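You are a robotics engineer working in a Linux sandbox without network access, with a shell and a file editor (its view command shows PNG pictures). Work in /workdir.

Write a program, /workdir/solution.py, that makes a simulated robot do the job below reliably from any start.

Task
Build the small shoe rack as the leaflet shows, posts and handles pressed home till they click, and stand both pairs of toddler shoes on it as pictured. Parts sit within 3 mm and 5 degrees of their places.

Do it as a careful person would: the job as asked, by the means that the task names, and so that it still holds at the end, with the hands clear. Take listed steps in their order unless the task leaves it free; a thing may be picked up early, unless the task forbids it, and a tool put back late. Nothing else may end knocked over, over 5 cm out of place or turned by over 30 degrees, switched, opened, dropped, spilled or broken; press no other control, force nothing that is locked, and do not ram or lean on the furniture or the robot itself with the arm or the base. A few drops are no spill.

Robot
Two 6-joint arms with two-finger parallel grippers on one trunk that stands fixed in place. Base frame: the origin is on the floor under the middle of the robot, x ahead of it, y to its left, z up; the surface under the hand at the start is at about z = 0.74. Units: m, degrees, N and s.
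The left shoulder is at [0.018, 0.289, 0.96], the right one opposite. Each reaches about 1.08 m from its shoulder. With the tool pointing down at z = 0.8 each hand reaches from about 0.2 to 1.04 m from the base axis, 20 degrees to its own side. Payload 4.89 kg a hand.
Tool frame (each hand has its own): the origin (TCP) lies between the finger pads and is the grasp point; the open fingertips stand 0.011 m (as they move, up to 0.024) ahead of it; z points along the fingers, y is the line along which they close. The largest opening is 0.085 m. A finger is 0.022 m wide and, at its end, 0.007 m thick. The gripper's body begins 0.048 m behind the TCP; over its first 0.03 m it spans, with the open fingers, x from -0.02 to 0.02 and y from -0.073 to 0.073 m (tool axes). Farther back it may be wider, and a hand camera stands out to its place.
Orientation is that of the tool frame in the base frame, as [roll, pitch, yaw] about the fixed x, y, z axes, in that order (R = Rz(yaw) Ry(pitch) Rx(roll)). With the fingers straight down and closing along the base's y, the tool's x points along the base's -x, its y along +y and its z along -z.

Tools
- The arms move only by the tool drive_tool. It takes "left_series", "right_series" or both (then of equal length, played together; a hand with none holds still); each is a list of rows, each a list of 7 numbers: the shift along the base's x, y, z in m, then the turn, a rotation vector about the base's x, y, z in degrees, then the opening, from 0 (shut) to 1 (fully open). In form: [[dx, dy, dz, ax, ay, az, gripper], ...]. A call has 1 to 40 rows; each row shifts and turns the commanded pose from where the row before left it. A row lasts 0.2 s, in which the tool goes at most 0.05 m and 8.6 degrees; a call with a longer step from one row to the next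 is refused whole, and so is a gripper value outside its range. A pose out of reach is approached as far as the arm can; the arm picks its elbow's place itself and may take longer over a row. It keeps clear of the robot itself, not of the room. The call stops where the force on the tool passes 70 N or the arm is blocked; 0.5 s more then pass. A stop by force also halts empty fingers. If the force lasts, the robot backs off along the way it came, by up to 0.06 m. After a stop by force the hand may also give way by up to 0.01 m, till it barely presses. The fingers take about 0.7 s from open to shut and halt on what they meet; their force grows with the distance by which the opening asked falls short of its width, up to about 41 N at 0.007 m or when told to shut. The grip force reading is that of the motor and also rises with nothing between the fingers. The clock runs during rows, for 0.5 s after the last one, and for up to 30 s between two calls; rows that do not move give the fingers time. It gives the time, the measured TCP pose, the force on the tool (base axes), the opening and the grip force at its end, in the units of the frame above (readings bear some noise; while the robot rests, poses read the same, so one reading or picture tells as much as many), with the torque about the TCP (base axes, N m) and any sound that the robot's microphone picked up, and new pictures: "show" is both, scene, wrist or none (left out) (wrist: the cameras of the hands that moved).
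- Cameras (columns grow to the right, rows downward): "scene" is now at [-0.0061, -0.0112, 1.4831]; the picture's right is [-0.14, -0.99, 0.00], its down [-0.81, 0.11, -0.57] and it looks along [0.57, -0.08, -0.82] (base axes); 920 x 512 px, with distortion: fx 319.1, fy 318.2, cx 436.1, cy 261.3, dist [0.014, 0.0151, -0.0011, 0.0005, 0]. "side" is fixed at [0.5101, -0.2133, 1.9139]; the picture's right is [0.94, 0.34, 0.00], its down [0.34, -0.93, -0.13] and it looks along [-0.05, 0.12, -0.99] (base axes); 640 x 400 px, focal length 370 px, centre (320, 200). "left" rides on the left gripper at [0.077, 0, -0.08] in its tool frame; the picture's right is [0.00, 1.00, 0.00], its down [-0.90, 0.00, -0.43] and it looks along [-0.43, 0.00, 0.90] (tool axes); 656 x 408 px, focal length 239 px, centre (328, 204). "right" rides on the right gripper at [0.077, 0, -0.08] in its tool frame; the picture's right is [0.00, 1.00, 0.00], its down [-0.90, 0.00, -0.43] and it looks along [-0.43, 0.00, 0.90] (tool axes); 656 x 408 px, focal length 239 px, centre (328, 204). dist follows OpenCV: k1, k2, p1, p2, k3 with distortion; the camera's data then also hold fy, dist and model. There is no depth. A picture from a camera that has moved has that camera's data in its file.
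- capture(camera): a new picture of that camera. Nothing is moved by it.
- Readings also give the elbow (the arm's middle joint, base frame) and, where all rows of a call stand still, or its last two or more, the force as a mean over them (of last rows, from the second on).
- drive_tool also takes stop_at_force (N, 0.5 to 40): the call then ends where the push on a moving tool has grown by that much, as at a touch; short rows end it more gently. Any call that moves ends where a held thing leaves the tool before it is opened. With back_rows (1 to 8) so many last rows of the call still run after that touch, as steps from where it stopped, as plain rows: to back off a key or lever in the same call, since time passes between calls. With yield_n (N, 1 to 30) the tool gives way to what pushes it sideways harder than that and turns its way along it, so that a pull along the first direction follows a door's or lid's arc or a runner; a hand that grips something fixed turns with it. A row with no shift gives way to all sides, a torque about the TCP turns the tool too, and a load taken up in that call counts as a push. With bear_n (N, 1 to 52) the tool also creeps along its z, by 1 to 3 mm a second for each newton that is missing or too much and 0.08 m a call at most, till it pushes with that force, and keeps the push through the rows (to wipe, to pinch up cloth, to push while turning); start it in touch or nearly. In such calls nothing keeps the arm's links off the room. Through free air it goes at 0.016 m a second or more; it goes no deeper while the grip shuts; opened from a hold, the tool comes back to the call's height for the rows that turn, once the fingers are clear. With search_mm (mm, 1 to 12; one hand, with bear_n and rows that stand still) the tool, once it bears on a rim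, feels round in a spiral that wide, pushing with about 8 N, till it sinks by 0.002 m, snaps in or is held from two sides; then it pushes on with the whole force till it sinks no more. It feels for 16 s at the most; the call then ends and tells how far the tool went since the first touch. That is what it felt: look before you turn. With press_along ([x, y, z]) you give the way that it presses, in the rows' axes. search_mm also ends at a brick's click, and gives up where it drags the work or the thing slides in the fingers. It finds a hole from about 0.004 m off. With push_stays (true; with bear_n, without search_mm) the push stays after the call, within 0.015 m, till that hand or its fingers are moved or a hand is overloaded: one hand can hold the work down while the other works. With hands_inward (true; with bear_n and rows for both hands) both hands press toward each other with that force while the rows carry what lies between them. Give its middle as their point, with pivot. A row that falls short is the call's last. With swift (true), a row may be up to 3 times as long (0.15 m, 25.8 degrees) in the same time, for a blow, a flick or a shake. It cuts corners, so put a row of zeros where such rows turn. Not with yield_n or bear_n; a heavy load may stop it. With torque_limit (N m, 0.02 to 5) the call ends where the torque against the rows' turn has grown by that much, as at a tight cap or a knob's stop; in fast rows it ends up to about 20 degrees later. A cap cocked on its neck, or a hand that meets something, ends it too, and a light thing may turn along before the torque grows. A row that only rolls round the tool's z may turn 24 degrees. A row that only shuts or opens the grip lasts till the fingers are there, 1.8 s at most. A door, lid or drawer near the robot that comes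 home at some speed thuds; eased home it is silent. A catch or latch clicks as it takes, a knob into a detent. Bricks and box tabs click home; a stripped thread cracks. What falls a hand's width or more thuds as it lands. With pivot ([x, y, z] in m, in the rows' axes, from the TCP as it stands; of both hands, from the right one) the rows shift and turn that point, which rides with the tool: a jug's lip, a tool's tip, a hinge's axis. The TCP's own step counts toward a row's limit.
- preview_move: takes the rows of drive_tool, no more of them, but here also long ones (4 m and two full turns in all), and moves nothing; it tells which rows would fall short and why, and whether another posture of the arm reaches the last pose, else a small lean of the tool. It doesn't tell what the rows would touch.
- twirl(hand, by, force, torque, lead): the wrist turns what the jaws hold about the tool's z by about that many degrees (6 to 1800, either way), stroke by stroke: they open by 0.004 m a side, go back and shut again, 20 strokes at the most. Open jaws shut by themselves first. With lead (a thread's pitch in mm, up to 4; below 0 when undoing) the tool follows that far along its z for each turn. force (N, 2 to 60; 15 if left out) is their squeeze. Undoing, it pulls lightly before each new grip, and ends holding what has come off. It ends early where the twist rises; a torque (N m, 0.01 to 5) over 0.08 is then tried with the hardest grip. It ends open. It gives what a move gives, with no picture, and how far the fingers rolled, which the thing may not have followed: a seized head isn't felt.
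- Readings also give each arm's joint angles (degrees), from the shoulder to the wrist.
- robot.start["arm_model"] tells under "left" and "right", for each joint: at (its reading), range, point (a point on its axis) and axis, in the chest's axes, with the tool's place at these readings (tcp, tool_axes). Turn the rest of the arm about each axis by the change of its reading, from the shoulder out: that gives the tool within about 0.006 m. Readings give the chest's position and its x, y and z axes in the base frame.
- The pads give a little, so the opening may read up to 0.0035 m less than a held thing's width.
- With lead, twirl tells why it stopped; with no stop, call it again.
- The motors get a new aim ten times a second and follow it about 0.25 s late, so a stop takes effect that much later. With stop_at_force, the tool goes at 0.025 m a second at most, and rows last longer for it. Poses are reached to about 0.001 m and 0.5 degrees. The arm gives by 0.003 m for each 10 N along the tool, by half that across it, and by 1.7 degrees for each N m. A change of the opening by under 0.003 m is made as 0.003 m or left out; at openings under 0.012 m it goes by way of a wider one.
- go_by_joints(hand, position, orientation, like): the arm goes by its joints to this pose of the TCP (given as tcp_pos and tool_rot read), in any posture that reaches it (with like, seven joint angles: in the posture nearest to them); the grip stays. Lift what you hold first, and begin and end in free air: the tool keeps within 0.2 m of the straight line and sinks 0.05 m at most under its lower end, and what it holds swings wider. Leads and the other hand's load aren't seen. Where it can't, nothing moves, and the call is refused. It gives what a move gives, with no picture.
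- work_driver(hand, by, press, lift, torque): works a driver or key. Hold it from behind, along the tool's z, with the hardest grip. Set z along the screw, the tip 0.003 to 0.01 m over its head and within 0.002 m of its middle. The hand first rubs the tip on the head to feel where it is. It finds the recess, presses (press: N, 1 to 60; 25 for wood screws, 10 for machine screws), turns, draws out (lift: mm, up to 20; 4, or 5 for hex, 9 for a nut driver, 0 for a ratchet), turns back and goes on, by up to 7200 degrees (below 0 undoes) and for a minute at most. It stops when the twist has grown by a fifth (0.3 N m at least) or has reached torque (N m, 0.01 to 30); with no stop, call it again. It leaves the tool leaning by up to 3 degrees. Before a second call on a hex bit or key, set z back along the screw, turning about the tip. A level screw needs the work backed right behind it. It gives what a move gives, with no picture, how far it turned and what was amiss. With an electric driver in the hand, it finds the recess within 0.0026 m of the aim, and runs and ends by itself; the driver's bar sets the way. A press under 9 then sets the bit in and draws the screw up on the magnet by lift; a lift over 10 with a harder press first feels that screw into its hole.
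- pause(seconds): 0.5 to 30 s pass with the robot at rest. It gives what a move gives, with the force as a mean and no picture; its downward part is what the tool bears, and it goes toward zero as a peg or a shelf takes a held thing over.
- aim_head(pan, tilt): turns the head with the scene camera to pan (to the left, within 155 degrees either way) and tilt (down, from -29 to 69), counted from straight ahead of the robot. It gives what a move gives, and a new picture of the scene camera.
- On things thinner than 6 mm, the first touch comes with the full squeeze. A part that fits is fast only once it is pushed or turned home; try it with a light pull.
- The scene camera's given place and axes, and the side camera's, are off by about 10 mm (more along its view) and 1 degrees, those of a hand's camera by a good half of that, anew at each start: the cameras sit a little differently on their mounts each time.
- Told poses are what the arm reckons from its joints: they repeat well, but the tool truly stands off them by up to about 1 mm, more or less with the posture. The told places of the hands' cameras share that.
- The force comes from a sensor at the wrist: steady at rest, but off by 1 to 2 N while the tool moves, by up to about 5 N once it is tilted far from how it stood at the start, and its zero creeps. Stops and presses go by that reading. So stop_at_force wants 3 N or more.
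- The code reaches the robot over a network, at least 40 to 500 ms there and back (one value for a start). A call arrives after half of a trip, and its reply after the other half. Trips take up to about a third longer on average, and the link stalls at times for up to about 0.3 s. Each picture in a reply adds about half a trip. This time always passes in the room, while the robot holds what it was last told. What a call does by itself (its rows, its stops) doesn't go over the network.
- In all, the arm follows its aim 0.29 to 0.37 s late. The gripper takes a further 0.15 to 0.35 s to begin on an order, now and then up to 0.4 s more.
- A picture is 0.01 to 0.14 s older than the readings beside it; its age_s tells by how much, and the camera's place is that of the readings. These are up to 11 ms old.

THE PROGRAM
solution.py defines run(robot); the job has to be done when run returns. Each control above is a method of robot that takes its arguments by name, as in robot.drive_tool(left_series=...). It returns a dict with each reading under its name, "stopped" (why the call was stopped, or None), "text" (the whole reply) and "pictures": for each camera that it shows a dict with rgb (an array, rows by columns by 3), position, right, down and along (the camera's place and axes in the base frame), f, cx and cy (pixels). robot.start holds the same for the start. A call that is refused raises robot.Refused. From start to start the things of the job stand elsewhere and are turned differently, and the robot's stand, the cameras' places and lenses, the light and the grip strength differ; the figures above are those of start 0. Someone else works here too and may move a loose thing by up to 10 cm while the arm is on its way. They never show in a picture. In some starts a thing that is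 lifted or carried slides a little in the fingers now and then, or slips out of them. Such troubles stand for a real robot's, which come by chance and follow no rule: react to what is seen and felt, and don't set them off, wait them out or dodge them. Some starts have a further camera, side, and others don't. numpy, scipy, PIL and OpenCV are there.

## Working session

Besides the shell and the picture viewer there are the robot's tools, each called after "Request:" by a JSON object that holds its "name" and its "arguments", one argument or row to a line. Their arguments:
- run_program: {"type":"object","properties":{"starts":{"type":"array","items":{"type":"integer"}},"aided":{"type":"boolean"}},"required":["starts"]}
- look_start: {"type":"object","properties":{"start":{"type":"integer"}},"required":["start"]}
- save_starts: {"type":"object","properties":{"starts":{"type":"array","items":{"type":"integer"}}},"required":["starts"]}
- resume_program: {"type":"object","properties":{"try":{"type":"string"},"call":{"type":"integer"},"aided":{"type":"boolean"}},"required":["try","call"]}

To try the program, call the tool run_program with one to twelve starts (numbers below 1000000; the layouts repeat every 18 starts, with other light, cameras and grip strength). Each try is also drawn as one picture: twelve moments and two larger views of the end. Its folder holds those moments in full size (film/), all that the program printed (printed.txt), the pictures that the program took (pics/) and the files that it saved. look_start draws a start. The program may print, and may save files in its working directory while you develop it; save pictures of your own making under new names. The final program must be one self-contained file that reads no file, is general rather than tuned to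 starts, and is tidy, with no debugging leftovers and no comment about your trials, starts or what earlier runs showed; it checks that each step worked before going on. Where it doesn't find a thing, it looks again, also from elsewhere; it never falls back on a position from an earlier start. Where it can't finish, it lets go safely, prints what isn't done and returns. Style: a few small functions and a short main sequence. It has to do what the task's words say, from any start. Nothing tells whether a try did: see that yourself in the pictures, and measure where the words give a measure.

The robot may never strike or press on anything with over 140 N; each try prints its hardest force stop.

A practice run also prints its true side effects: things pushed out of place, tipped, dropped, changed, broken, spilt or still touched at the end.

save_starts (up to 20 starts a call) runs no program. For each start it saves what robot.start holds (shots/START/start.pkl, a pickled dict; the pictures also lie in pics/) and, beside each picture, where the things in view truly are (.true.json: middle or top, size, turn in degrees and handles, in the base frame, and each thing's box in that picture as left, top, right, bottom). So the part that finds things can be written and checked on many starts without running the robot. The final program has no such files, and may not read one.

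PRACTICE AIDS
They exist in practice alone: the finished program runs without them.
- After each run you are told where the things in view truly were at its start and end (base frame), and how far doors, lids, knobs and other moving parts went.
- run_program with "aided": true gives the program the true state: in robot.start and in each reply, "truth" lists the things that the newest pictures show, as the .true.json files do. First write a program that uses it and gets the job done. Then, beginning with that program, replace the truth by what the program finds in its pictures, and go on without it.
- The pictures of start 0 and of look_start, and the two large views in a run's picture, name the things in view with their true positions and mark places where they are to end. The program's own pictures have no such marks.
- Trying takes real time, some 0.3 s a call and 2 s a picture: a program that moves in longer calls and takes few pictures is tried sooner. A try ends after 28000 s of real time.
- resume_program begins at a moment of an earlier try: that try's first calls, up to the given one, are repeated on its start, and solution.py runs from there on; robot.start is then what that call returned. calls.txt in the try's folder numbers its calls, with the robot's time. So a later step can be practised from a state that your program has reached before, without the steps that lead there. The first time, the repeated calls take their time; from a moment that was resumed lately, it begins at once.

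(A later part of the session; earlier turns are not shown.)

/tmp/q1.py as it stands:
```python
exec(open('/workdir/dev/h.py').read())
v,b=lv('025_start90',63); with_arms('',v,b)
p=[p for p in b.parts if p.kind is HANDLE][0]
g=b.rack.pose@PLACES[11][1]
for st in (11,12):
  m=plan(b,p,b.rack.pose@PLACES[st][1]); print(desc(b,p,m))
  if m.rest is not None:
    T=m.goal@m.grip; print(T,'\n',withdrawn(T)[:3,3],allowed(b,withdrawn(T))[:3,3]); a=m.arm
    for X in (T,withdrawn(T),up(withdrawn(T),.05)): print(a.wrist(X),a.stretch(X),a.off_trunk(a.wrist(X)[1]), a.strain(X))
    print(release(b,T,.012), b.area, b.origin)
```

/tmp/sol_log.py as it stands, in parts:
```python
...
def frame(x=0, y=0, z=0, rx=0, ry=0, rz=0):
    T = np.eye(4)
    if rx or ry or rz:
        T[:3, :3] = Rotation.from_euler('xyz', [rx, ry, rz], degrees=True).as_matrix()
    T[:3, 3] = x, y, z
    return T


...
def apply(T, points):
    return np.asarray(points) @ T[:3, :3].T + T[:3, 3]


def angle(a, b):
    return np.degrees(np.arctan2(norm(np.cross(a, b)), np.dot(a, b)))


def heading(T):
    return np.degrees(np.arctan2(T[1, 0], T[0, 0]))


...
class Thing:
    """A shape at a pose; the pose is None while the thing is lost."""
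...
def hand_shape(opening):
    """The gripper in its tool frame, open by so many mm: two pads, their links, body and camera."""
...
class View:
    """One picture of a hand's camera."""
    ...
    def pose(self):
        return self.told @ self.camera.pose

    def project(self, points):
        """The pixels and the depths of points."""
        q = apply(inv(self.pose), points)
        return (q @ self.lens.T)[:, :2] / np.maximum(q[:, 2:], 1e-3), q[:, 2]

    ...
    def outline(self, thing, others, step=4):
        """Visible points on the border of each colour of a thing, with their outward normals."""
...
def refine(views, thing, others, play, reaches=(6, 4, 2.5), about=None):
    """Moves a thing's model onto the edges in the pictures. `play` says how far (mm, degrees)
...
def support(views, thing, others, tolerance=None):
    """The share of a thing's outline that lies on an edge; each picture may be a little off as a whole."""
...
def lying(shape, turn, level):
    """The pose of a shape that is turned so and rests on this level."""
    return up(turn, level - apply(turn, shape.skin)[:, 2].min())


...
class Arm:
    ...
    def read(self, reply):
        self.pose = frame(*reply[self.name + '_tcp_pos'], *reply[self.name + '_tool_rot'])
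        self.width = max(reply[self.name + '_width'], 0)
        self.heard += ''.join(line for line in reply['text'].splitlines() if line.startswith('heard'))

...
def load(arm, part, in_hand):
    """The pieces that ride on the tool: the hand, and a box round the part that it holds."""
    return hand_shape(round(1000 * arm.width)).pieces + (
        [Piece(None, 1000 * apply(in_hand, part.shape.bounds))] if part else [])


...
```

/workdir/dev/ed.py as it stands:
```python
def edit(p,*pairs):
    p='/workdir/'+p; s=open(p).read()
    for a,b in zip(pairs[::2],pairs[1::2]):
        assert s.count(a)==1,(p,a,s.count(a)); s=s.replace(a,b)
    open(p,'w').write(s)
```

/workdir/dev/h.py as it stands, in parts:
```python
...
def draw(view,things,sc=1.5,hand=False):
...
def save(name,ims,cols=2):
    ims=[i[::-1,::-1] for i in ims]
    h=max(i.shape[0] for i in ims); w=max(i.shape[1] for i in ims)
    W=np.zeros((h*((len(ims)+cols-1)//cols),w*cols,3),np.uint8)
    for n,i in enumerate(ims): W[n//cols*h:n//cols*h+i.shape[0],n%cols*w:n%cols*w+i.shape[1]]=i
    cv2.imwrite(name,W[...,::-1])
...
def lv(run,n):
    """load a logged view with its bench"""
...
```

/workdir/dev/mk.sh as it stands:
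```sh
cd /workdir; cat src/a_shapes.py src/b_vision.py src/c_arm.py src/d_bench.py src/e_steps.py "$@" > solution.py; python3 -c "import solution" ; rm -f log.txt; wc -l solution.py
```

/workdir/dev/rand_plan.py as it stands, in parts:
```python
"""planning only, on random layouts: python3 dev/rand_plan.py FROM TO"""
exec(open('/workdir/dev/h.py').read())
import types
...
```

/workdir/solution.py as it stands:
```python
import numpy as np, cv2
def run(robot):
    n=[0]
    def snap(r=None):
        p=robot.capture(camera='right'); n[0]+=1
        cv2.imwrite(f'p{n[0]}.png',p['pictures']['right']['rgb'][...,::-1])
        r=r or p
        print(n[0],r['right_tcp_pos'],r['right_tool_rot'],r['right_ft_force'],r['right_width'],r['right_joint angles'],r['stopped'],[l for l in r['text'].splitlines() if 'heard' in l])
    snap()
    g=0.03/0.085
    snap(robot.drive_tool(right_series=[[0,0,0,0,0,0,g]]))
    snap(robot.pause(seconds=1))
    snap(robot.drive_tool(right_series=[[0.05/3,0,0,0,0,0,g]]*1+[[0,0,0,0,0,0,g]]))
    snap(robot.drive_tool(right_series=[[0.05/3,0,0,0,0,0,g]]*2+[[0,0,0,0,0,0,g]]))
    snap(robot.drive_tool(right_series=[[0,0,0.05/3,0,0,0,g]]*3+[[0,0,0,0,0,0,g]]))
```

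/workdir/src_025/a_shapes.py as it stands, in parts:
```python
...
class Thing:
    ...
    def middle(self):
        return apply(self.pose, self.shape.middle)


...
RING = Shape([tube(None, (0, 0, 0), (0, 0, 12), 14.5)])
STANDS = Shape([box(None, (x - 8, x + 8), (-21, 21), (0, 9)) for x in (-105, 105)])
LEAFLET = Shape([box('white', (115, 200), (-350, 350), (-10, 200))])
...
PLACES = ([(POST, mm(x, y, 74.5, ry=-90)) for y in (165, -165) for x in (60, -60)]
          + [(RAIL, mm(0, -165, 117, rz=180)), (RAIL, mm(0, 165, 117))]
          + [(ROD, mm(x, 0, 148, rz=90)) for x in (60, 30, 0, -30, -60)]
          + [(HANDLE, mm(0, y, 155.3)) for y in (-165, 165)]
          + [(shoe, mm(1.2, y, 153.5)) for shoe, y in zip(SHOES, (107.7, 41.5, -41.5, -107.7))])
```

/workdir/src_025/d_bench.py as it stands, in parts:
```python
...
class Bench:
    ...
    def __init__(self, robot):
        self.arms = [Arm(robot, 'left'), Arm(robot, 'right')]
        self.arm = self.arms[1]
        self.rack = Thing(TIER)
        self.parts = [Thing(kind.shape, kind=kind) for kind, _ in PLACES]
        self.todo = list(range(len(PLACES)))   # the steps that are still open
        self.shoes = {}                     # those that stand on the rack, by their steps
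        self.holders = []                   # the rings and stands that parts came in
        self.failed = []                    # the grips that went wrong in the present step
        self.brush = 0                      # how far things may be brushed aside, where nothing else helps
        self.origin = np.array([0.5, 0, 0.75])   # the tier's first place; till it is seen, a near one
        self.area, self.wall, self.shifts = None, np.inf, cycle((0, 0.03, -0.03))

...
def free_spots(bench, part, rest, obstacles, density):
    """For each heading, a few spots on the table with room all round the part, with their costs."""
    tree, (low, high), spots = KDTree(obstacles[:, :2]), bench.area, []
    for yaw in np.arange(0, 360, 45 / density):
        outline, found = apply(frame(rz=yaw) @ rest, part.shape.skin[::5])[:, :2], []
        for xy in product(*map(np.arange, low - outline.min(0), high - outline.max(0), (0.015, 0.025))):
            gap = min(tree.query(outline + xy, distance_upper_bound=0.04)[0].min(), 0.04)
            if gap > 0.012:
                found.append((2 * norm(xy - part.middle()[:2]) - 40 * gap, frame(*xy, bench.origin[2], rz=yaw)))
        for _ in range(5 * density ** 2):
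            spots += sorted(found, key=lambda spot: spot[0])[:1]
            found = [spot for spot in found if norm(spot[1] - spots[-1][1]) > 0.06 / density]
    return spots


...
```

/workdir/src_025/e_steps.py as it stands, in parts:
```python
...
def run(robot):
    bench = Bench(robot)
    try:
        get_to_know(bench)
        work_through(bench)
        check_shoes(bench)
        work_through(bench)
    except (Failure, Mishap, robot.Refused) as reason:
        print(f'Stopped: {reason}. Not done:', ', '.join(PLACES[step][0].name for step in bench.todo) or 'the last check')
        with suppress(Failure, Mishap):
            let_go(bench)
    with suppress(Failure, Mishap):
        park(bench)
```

Request:
{"name": "resume_program", "arguments": {
  "try": "025_start90",
  "call": 211
}}

```text
start 90: the program crashed; ended at 544 s after 1 calls; force stops 0; side effects: kr handle0 is still touched; picture: runs/026_start90/film.png
truly, at the start (base frame, m): bottom tier middle [0.638, -0.065, 0.767], turned -90.0 degrees; end rail middle [0.46, 0.021, 0.773], turned 100.0 degrees; end rail middle [0.453, 0.118, 0.773], turned -90.0 degrees; shelf rod middle [0.548, -0.316, 0.763], turned 0.0 degrees; shelf rod middle [0.548, -0.358, 0.763], turned 0.0 degrees; shelf rod middle [0.548, -0.4, 0.763], turned 0.0 degrees; shelf rod middle [0.548, -0.442, 0.763], turned 0.0 degrees; shelf rod middle [0.548, -0.484, 0.763], turned 0.0 degrees; left pink toddler shoe middle [0.638, 0.21, 0.783], turned 4.0 degrees; right pink toddler shoe middle [0.434, 0.355, 0.783], turned 170.0 degrees; left teal toddler shoe middle [0.657, 0.396, 0.781], turned 30.0 degrees; right teal toddler shoe middle [0.404, 0.202, 0.783], turned 21.0 degrees; rack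 post middle [0.412, -0.029, 0.812], turned -90.0 degrees; rack post middle [0.484, -0.029, 0.812], turned -90.0 degrees; rack post middle [0.412, -0.101, 0.812], turned -90.0 degrees; rack post middle [0.484, -0.101, 0.812], turned -90.0 degrees
truly, at the end (base frame, m): bottom tier middle [0.639, -0.065, 0.767], turned -90.0 degrees; end rail middle [0.639, -0.23, 0.89], turned -90.0 degrees; end rail middle [0.639, 0.1, 0.89], turned 90.0 degrees; shelf rod middle [0.699, -0.065, 0.898], turned 90.0 degrees; shelf rod middle [0.669, -0.065, 0.898], turned 90.0 degrees; shelf rod middle [0.639, -0.066, 0.898], turned 90.0 degrees; shelf rod middle [0.609, -0.064, 0.899], turned 90.0 degrees; shelf rod middle [0.58, -0.066, 0.898], turned 90.0 degrees; left pink toddler shoe middle [0.638, 0.21, 0.783], turned 4.0 degrees; right pink toddler shoe middle [0.434, 0.355, 0.783], turned 170.0 degrees; left teal toddler shoe middle [0.657, 0.397, 0.781], turned 32.0 degrees; right teal toddler shoe middle [0.404, 0.202, 0.783], turned 21.0 degrees; rack post middle [0.579, 0.1, 0.824], turned -84.0 degrees; rack post middle [0.699, 0.1, 0.824], turned -84.0 degrees; rack post middle [0.579, -0.23, 0.824], turned -92.0 degrees; rack post middle [0.699, -0.23, 0.824], turned -93.0 degrees
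Traceback (most recent call last):
  File "solution.py", line 9, in run
    snap()
    ~~~~^^
  File "solution.py", line 8, in snap
    print(n[0],r['right_tcp_pos'],r['right_tool_rot'],r['right_ft_force'],r['right_width'],r['right_joint angles'],r['stopped'],[l for l in r['text'].splitlines() if 'heard' in l])
               ~^^^^^^^^^^^^^^^^^
KeyError: 'right_tcp_pos'
```

```bash
cd /workdir; sed -i 's/r=r or p/r=r or robot.start/; s/,r\[.stopped.\],/,r.get("stopped"),/' solution.py
```

```text
(no output)
```

Request:
{"name": "resume_program", "arguments": {
  "try": "025_start90",
  "call": 211
}}

```text
start 90: the program ran to its end; ended at 552 s after 11 calls; force stops 0; side effects: none; picture: runs/027_start90/film.png
truly, at the start (base frame, m): bottom tier middle [0.638, -0.065, 0.767], turned -90.0 degrees; end rail middle [0.46, 0.021, 0.773], turned 100.0 degrees; end rail middle [0.453, 0.118, 0.773], turned -90.0 degrees; shelf rod middle [0.548, -0.316, 0.763], turned 0.0 degrees; shelf rod middle [0.548, -0.358, 0.763], turned 0.0 degrees; shelf rod middle [0.548, -0.4, 0.763], turned 0.0 degrees; shelf rod middle [0.548, -0.442, 0.763], turned 0.0 degrees; shelf rod middle [0.548, -0.484, 0.763], turned 0.0 degrees; left pink toddler shoe middle [0.638, 0.21, 0.783], turned 4.0 degrees; right pink toddler shoe middle [0.434, 0.355, 0.783], turned 170.0 degrees; left teal toddler shoe middle [0.657, 0.396, 0.781], turned 30.0 degrees; right teal toddler shoe middle [0.404, 0.202, 0.783], turned 21.0 degrees; rack post middle [0.412, -0.029, 0.812], turned -90.0 degrees; rack post middle [0.484, -0.029, 0.812], turned -90.0 degrees; rack post middle [0.412, -0.101, 0.812], turned -90.0 degrees; rack post middle [0.484, -0.101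, 0.812], turned -90.0 degrees
truly, at the end (base frame, m): bottom tier middle [0.639, -0.065, 0.767], turned -90.0 degrees; end rail middle [0.639, -0.23, 0.89], turned -90.0 degrees; end rail middle [0.639, 0.1, 0.89], turned 90.0 degrees; shelf rod middle [0.699, -0.065, 0.898], turned 90.0 degrees; shelf rod middle [0.669, -0.065, 0.898], turned 90.0 degrees; shelf rod middle [0.639, -0.066, 0.898], turned 90.0 degrees; shelf rod middle [0.609, -0.064, 0.899], turned 90.0 degrees; shelf rod middle [0.58, -0.066, 0.898], turned 90.0 degrees; left pink toddler shoe middle [0.638, 0.21, 0.783], turned 4.0 degrees; right pink toddler shoe middle [0.434, 0.355, 0.783], turned 170.0 degrees; left teal toddler shoe middle [0.657, 0.397, 0.781], turned 32.0 degrees; right teal toddler shoe middle [0.404, 0.202, 0.783], turned 21.0 degrees; rack post middle [0.579, 0.1, 0.824], turned -84.0 degrees; rack post middle [0.699, 0.1, 0.824], turned -84.0 degrees; rack post middle [0.579, -0.23, 0.824], turned -92.0 degrees; rack post middle [0.699, -0.23, 0.824], turned -93.0 degrees
1 [0.389, -0.3452, 0.8002] [-105.1, 0.3, 89.8] [-1.1, 1.2, 1.3] 0.012 [-6.1, 42.8, 0.0, 100.0, 68.0, 95.8, 88.8] stopped in row 11 (right hand): the force on the tool changed by as much as was asked; the commanded pose now lies on the row's line, as far along as the tool got []
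2 [0.3877, -0.3451, 0.8031] [-105.8, 0.4, 89.8] [-5.4, 0.4, 9.6] 0.0296 [-6.1, 41.9, 0.0, 100.6, 68.4, 95.8, 88.7] None []
3 [0.3878, -0.3451, 0.8031] [-105.8, 0.4, 89.8] [-5.2, 0.9, 9.4] 0.0296 [-6.1, 41.9, 0.0, 100.6, 68.4, 95.8, 88.7] None []
4 [0.4054, -0.3457, 0.8006] [-105.2, 0.4, 89.8] [-1.2, 1.0, -1.0] 0.0304 [-6.0, 44.1, 0.0, 97.0, 66.3, 95.7, 88.8] None []
5 [0.4395, -0.3455, 0.8004] [-105.1, 0.3, 89.8] [-1.0, 0.7, -1.6] 0.0304 [-5.6, 47.2, 0.0, 90.3, 62.6, 95.3, 88.9] None []
6 [0.4395, -0.3454, 0.8504] [-105.1, 0.3, 89.8] [-0.7, 0.8, -2.2] 0.0304 [-5.6, 42.4, 0.0, 89.9, 57.5, 95.3, 88.9] None []
```

```bash
cd /workdir; cp /tmp/sol_log.py solution.py; ls runs/027_start90; python - <<'E'
import cv2,numpy as np,glob
f=sorted(glob.glob('/workdir/runs/027_start90/p?.png'))
ims=[np.clip(cv2.imread(x)*1.6,0,255).astype(np.uint8) for x in f]
cv2.imwrite('/workdir/v/a.png',np.vstack([np.hstack(ims[i:i+2]) for i in (0,2,4)]))
E
```

```text
calls.txt
film
film.png
p1.png
p2.png
p3.png
p4.png
p5.png
p6.png
pics
printed.txt
solution.py
```

View /workdir/v/a.png

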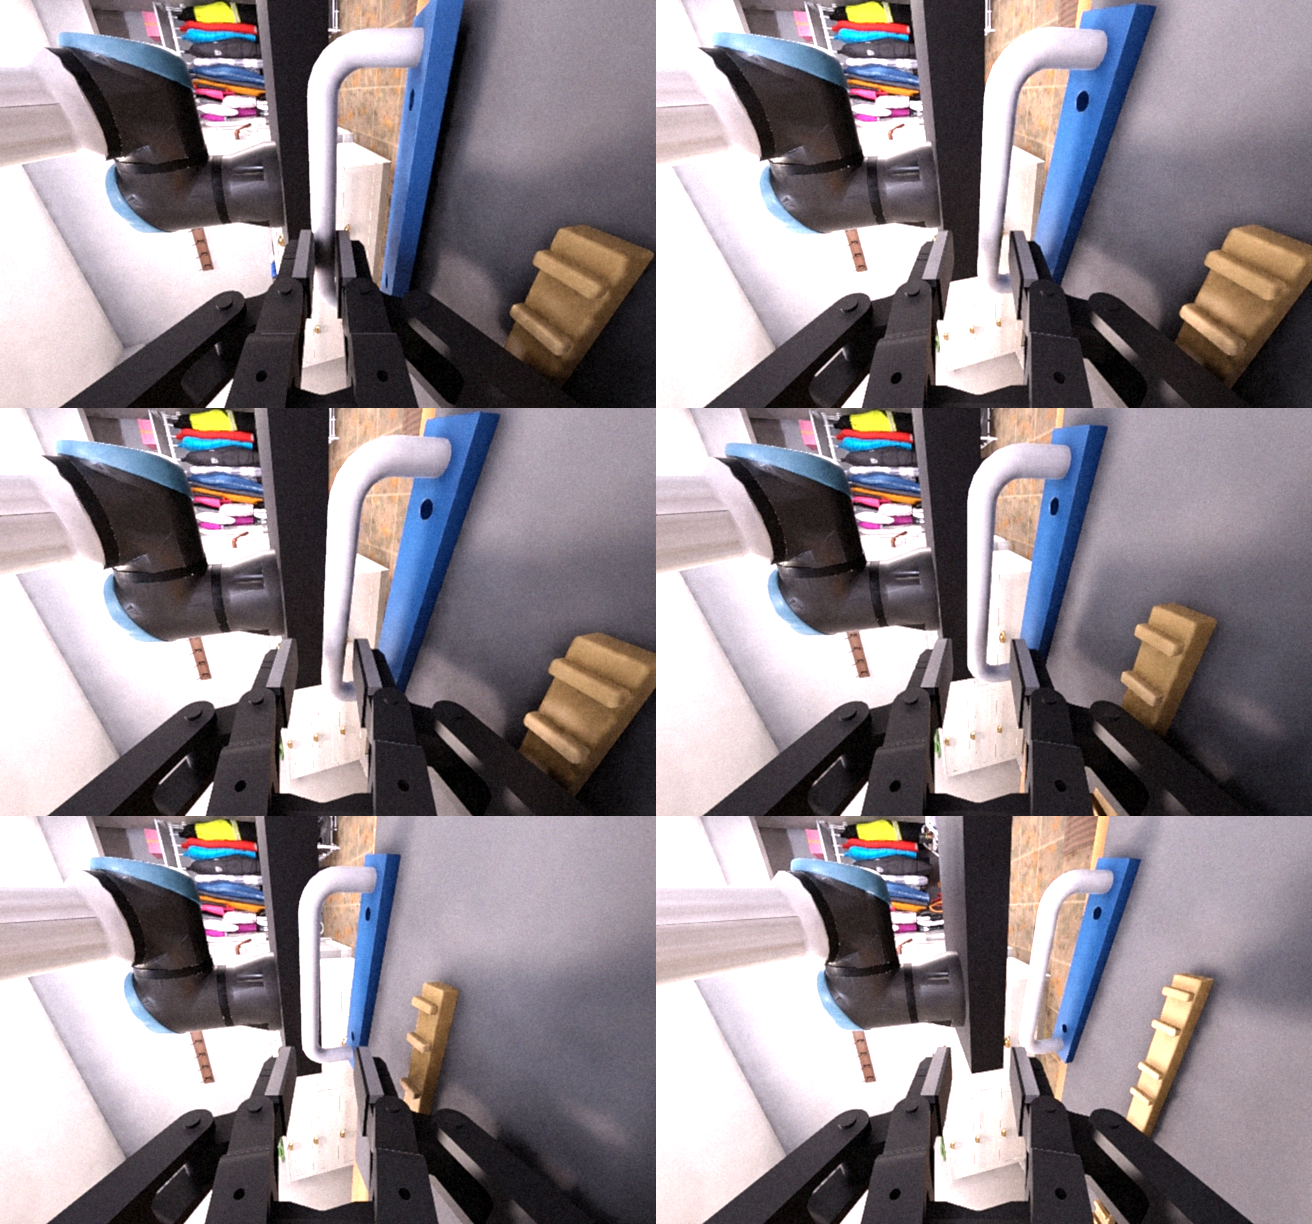

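```bash
cd /workdir; ls runs/027_start90/pics | head -20; cat > /tmp/q2.py <<'E'
exec(open('/workdir/dev/h.py').read())
import json
v0,b=lv('025_start90',63)
fs=sorted(glob.glob('/workdir/runs/027_start90/pics/*right.json'))
P=[([0.389,-0.3452,0.8002],[-105.1,0.3,89.8],12),([0.3877,-0.3451,0.8031],[-105.8,0.4,89.8],30),([0.3878,-0.3451,0.8031],[-105.8,0.4,89.8],30),([0.4054,-0.3457,0.8006],[-105.2,0.4,89.8],30),([0.4395,-0.3455,0.8004],[-105.1,0.3,89.8],30),([0.4395,-0.3454,0.8504],[-105.1,0.3,89.8],30)]
ims=[]
for f,(p,r,w) in zip(fs[-6:],P):
    d=json.load(open(f)); d['rgb']=cv2.imread(f.replace('.json','.png'))[...,::-1]
    v=View(d,v0.camera,Thing(hand_shape(w),frame(*p,*r)))
    best=(0,None)
    for dx in (0,-7,-14):
      for yaw in (90,85,80,95):
        for lean in (0,20):
          t=Thing(HANDLE.shape,frame(*b.origin)@mm(-253+dx,-255,rz=yaw)@lying(HANDLE.shape,frame(rx=lean),0),HANDLE)
          refine([v],t,[],(10,10,.05,.05,2,10),(14,10,6,4,2.5)); s=support([v],t,[])
          if s>best[0]: best=(s,t)
    t=best[1]; print(round(best[0],2),(t.pose[:3,3]-b.origin)*1000,heading(t.pose),angle(t.pose[:3,2],UP))
    im=draw(v,[t],1.5,hand=True)
    for h in b.holders:
        for pc in h.shape.pieces:
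            q,dep=v.project(apply(h.pose,pc.corners))
            if dep.min()>.01: cv2.polylines(im,[cv2.convexHull(np.clip(q*1.5,-5000,5000).astype(np.int32))],True,(255,0,255),1)
    ims.append(im[::-1,::-1])
save('/workdir/v/a.png',[ims[i] for i in (0,1,3,5)])
print(b.origin)
E
OMP_NUM_THREADS=1 python /tmp/q2.py
```

```text
252_right.json
252_right.png
254_right.json
254_right.png
256_right.json
256_right.png
258_right.json
258_right.png
260_right.json
260_right.png
262_right.json
262_right.png
0.67 [-249.55 -257.25    5.5 ] 88.3343790291071 3.4147926302123888
0.93 [-266.85 -255.23    0.04] 80.44848711378664 0.6507327881383287
0.92 [-266.86 -255.23    0.04] 80.4054705374538 0.6824525258576299
0.88 [-265.93 -255.2     0.02] 80.77973691808835 0.7966362558839685
0.86 [-265.18 -255.55    0.16] 81.36172093962459 0.475689859304444
0.93 [-267.01 -254.98   -0.04] 80.43568061602551 0.35921009023056305
[ 0.64 -0.06  0.75]
```

View /workdir/v/a.png

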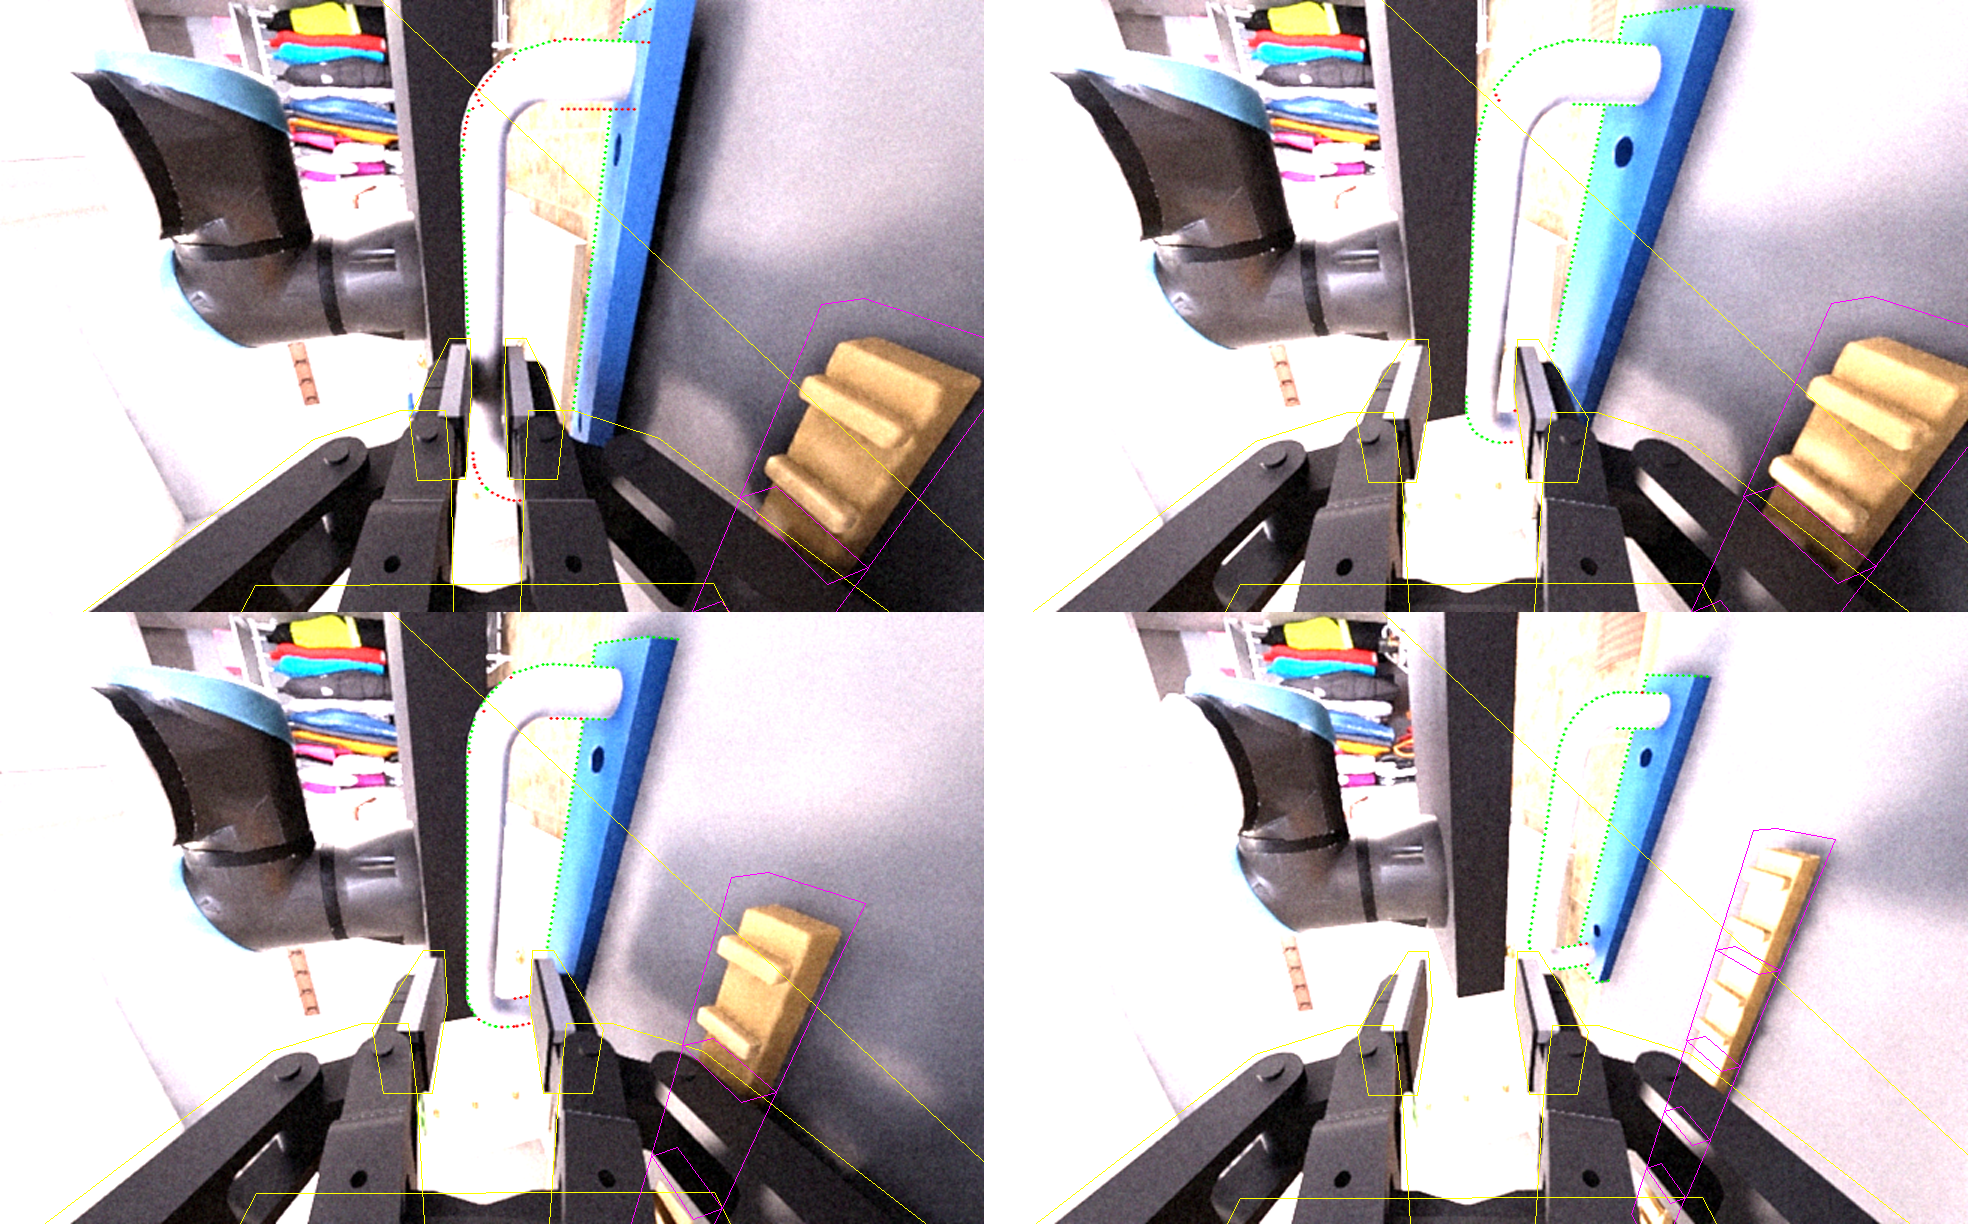

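```bash
cd /workdir; cat > /tmp/e1.py <<'E'
exec(open('/workdir/dev/ed.py').read())
edit('src/a_shapes.py',"(-21, 21), (0, 9))","(-21, 21), (0, 14))")
edit('src/d_bench.py',"""            if gap > 0.012:
                found.append((2 * norm(xy - part.middle()[:2]) - 40 * gap, frame(*xy, bench.origin[2], rz=yaw)))
""","""            if gap > 0.012:
                from_edge = min(xy[0] + outline[:, 0].min() - low[0], 0.05)
                cost = 2 * norm(xy - part.middle()[:2]) - 40 * (gap + from_edge)
                found.append((cost, frame(*xy, bench.origin[2], rz=yaw)))
""",'''        self.todo = list(range(len(PLACES)))   # the steps that are still open
        self.shoes = {}                     # those that stand on the rack, by their steps
        self.holders = []                   # the rings and stands that parts came in
        self.failed = []                    # the grips that went wrong in the present step
        self.brush = 0                      # how far things may be brushed aside, where nothing else helps
''','''        self.todo = list(range(len(PLACES)))     # the steps that are still open
        self.shoes = {}                          # those that stand on the rack, by their steps
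        self.holders = []                        # the rings and stands that parts came in
        self.failed = []                         # the grips that went wrong in the present step
        self.brush = 0                           # how far things may be brushed aside, as a last resort
''')
E
python /tmp/e1.py; OMP_NUM_THREADS=1 python /tmp/q1.py | head -1; cat dev/mk.sh; awk 'length>120{print FILENAME": "FNR": "length}' src/*.py; cat dev/rand_plan.py
```

```text
('right', 19, 2.4, 'l7y-9', 'l70y-90', 15, (array([ -88., -305.,    0.]), -90, 25))
cd /workdir; cat src/a_shapes.py src/b_vision.py src/c_arm.py src/d_bench.py src/e_steps.py "$@" > solution.py; python3 -c "import solution" ; rm -f log.txt; wc -l solution.py
src/e_steps.py: 248: 122
"""planning only, on random layouts: python3 dev/rand_plan.py FROM TO"""
exec(open('/workdir/dev/h.py').read())
import types
ST=pickle.load(open('/workdir/shots/0/start.pkl','rb'))
def layout(seed):
    r=np.random.default_rng(seed); b=Bench(types.SimpleNamespace(start=ST))
    R=frame(r.uniform(.53,.75),r.uniform(-.1,.11),.7517,rz=r.uniform(-2,2)); b.rack.pose=R; b.origin=R[:3,3].copy(); b.wall=b.arms[0].wall=R[1,3]+r.uniform(.61,.66)
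    nom={POST:[mm(x,y,62.5,ry=-90) for x in (-226,-154) for y in (-36,36)],RAIL:[mm(-185,y,rz=180) for y in (115,183)],HANDLE:[mm(-185,-y) for y in (115,183)],ROD:[mm(-90,-251-42*i,13) for i in range(5)]}
    for k,P in zip(SHOES,(mm(-1,276,rz=4),mm(-175,420,rz=5),mm(0,420,rz=5),mm(-175,276,rz=7))): nom[k]=[P]
    for p in b.parts: p.pose=R@nom[p.kind].pop()
    for part,(kind,shape) in product(b.parts,((POST,RING),(ROD,STANDS))):
        if part.kind is kind: b.holders.append(Thing(shape,frame(*part.middle()[:2],b.origin[2],rz=heading(part.pose))))
    for i in r.permutation(17):
        p=b.parts[i]
        if r.random()>{POST:0,ROD:0,RAIL:.45,HANDLE:.4}.get(p.kind,.7): continue
        old=p.pose; c=p.middle()
        for _ in range(200):
            a,d=r.uniform(0,2*np.pi),r.uniform(0,.11); rest=p.kind.rests[1] if p.kind is HANDLE and r.random()<.75 else frame()
            T=lying(p.shape,frame(rz=r.uniform(0,360))@rest,b.origin[2]); T[:2,3]+=c[:2]+d*np.array([np.cos(a),np.sin(a)])-apply(T,p.shape.middle)[:2]; p.pose=T
            q=apply(inv(R),p.skin()); gap=KDTree(b.obstacles(p)[:,:2]).query(p.skin()[:,:2])[0].min()
            if gap>(.02 if p.kind.shoe else .004) and q[:,0].min()>-.29 and q[:,0].max()<.115 and q[:,1].max()<.55 and clash(p,b.others(p))==0: break
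        else: p.pose=old
    low,high=np.percentile(b.obstacles()[:,:2],(3,99),axis=0); b.area=low,high-(0,.08)
    return b
def topple(b,p,r):
    old,c=p.pose,p.middle(); rest=p.kind.rests[r.integers(1,len(p.kind.rests))] if len(p.kind.rests)>1 else frame()
    for _ in range(300):
        a,d=r.uniform(0,2*np.pi),r.uniform(0,.08); yaw=r.uniform(0,360) if p.kind is POST else heading(old)+r.normal(0,25)
        T=lying(p.shape,frame(rz=yaw)@rest,b.origin[2]); T[:2,3]+=c[:2]+d*np.array([np.cos(a),np.sin(a)])-apply(T,p.shape.middle)[:2]; p.pose=T
        if clash(p,b.others(p))==0 and p.skin()[:,0].min()>b.origin[0]-.31: return True
    p.pose=old
def play(b,verbose=False,r=None):
    notes=[]
    for step,(kind,place) in enumerate(PLACES):
        drop=r is not None and kind is not ROD and r.random()<.3
        for n in range(7):
            try: part,m=choose(b,kind,b.rack.pose@place)
            except Mishap as e: return notes+[f'FAIL {e}'],kind
            if drop and m.width:
                drop=False
                if topple(b,part,r): notes.append('DROP '+kind.name); continue
            if verbose: print(kind.name,desc(b,part,m),b.brush)
            b.arm=m.arm
            if b.brush: notes.append('brush '+kind.name)
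            if m.rest is None: part.pose=m.goal; b.tick_off(part,step); break
            notes.append(('via ' if m.width else 'push ')+kind.name); part.pose=m.rest
        else: return notes+['FAIL loop'],kind
    return notes,None
def plot(b,size=1.0):
    im=np.full((int(480*size),int(1080*size),3),90,np.uint8)
    for t in b.others():
        for pc in t.shape.pieces:
            q=apply(inv(b.rack.pose)@t.pose,pc.corners)*1000; px=np.c_[580-q[:,1],150-q[:,0]]*size
            cv2.fillConvexPoly(im,cv2.convexHull(px.astype(np.int32)),dict(blue=(40,75,180),white=(230,230,230),pink=(220,120,170),teal=(40,160,150)).get(pc.colour,(150,130,90)))
    return im[::-1,::-1]
if __name__=='__main__' and len(sys.argv)>2:
    for seed in range(int(sys.argv[1]),int(sys.argv[2])):
        t=time.time(); b=layout(seed); notes,k=play(b,r=np.random.default_rng(seed) if len(sys.argv)>3 else None); print(seed,(b.origin[:2]*1000).round(),notes,round(time.time()-t),flush=True)
```

```bash
cd /workdir; cat > /tmp/e1.py <<'E'
exec(open('/workdir/dev/ed.py').read())
edit('src/e_steps.py',"""        print(f'Stopped: {reason}. Not done:', ', '.join(PLACES[step][0].name for step in bench.todo) or 'the last check')
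""","""        left_open = ', '.join(PLACES[step][0].name for step in bench.todo)
        print(f'Stopped: {reason}. Not done: {left_open or "the last check"}')
""")
E
python /tmp/e1.py; export OMP_NUM_THREADS=1; (python dev/rand_plan.py 2000 2050 > /tmp/rp2 2>&1 &); for l in 0 7 4; do python dev/mock.py $l 2>&1 | tail -3 | cut -c1-220; done
```

```text
    g/g/pick_up/grip (0.111, [0.28, 0.46, 1.32], [0.64, 0.39, 0.79, 0.61, 8.02, -0.0, 29.33])
    g/put_in/travel (0.115, [0.26, 0.45, 1.34], [0.64, 0.39, 0.84, 0.61, 8.02, -0.0, 29.33])
    look_around/travel (0.116, [-0.07, 0.45, 1.36], [0.37, 0.21, 1.21, 0.0, -0.0, 0.0, -0.0])
    g/g/pick_up/approach/look_at/travel (0.111, [-0.06, 0.46, 1.37], [0.37, 0.18, 1.08, 0.0, -0.0, 0.0, 5.43])
    g/put_in/travel (0.117, [-0.04, 0.45, 1.37], [0.37, 0.18, 1.03, -2.27, 2.6, 0.0, 6.07])
    check_shoes/use/park (0.123, [-0.05, 0.44, 1.37], [0.4, 0.21, 1.18, -0.0, -0.0, 0.0, -0.0])
    g/g/pick_up/approach/travel (0.195, [0.22, 0.47, 1.35], [0.63, 0.46, 0.84, -1.9, -1.46, 0.0, -131.82])
    g/put_in/travel (0.197, [0.22, 0.47, 1.35], [0.63, 0.46, 0.84, -0.71, -2.09, 0.0, -131.84])
    g/g/pick_up/approach/look_at/travel (0.214, [0.17, 0.45, 1.37], [0.63, 0.45, 0.93, 0.0, 0.0, -0.0, -132.05])
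```

```bash
cd /workdir; export OMP_NUM_THREADS=1; python dev/mock.py 8 0.08 0.05 3 2>&1 | grep -v "^    " | tail -12 | cut -c1-200; cat /tmp/rp2 | cut -c1-160
```

```text
post: it slipped out; looking again
post: the post is not where it was let go; looking again
end rail: it slipped out; looking again
rod: the rod has moved; looking again
rod: the rod is not where it was let go; looking again
[]
placed 17 of 17; sim 708 real 302
2000 [657.  38.] [] 59
2001 [623. -57.] [] 54
2002 [726. 102.] ['via end rail'] 63
2003 [595.  85.] [] 73
2004 [671. -39.] ['via handle'] 61
2005 [688.   2.] ['via handle'] 63
2006 [722.  17.] [] 50
2007 [697.   1.] [] 53
2008 [727.  44.] [] 51
2009 [577.  26.] ['via handle', 'via handle'] 81
2010 [584.  23.] [] 66
2011 [694. -47.] [] 48
```

```bash
cd /workdir; sh dev/mk.sh dev/log.py; rm -rf src_028; cp -r src src_028
```

```text
1470 solution.py
```

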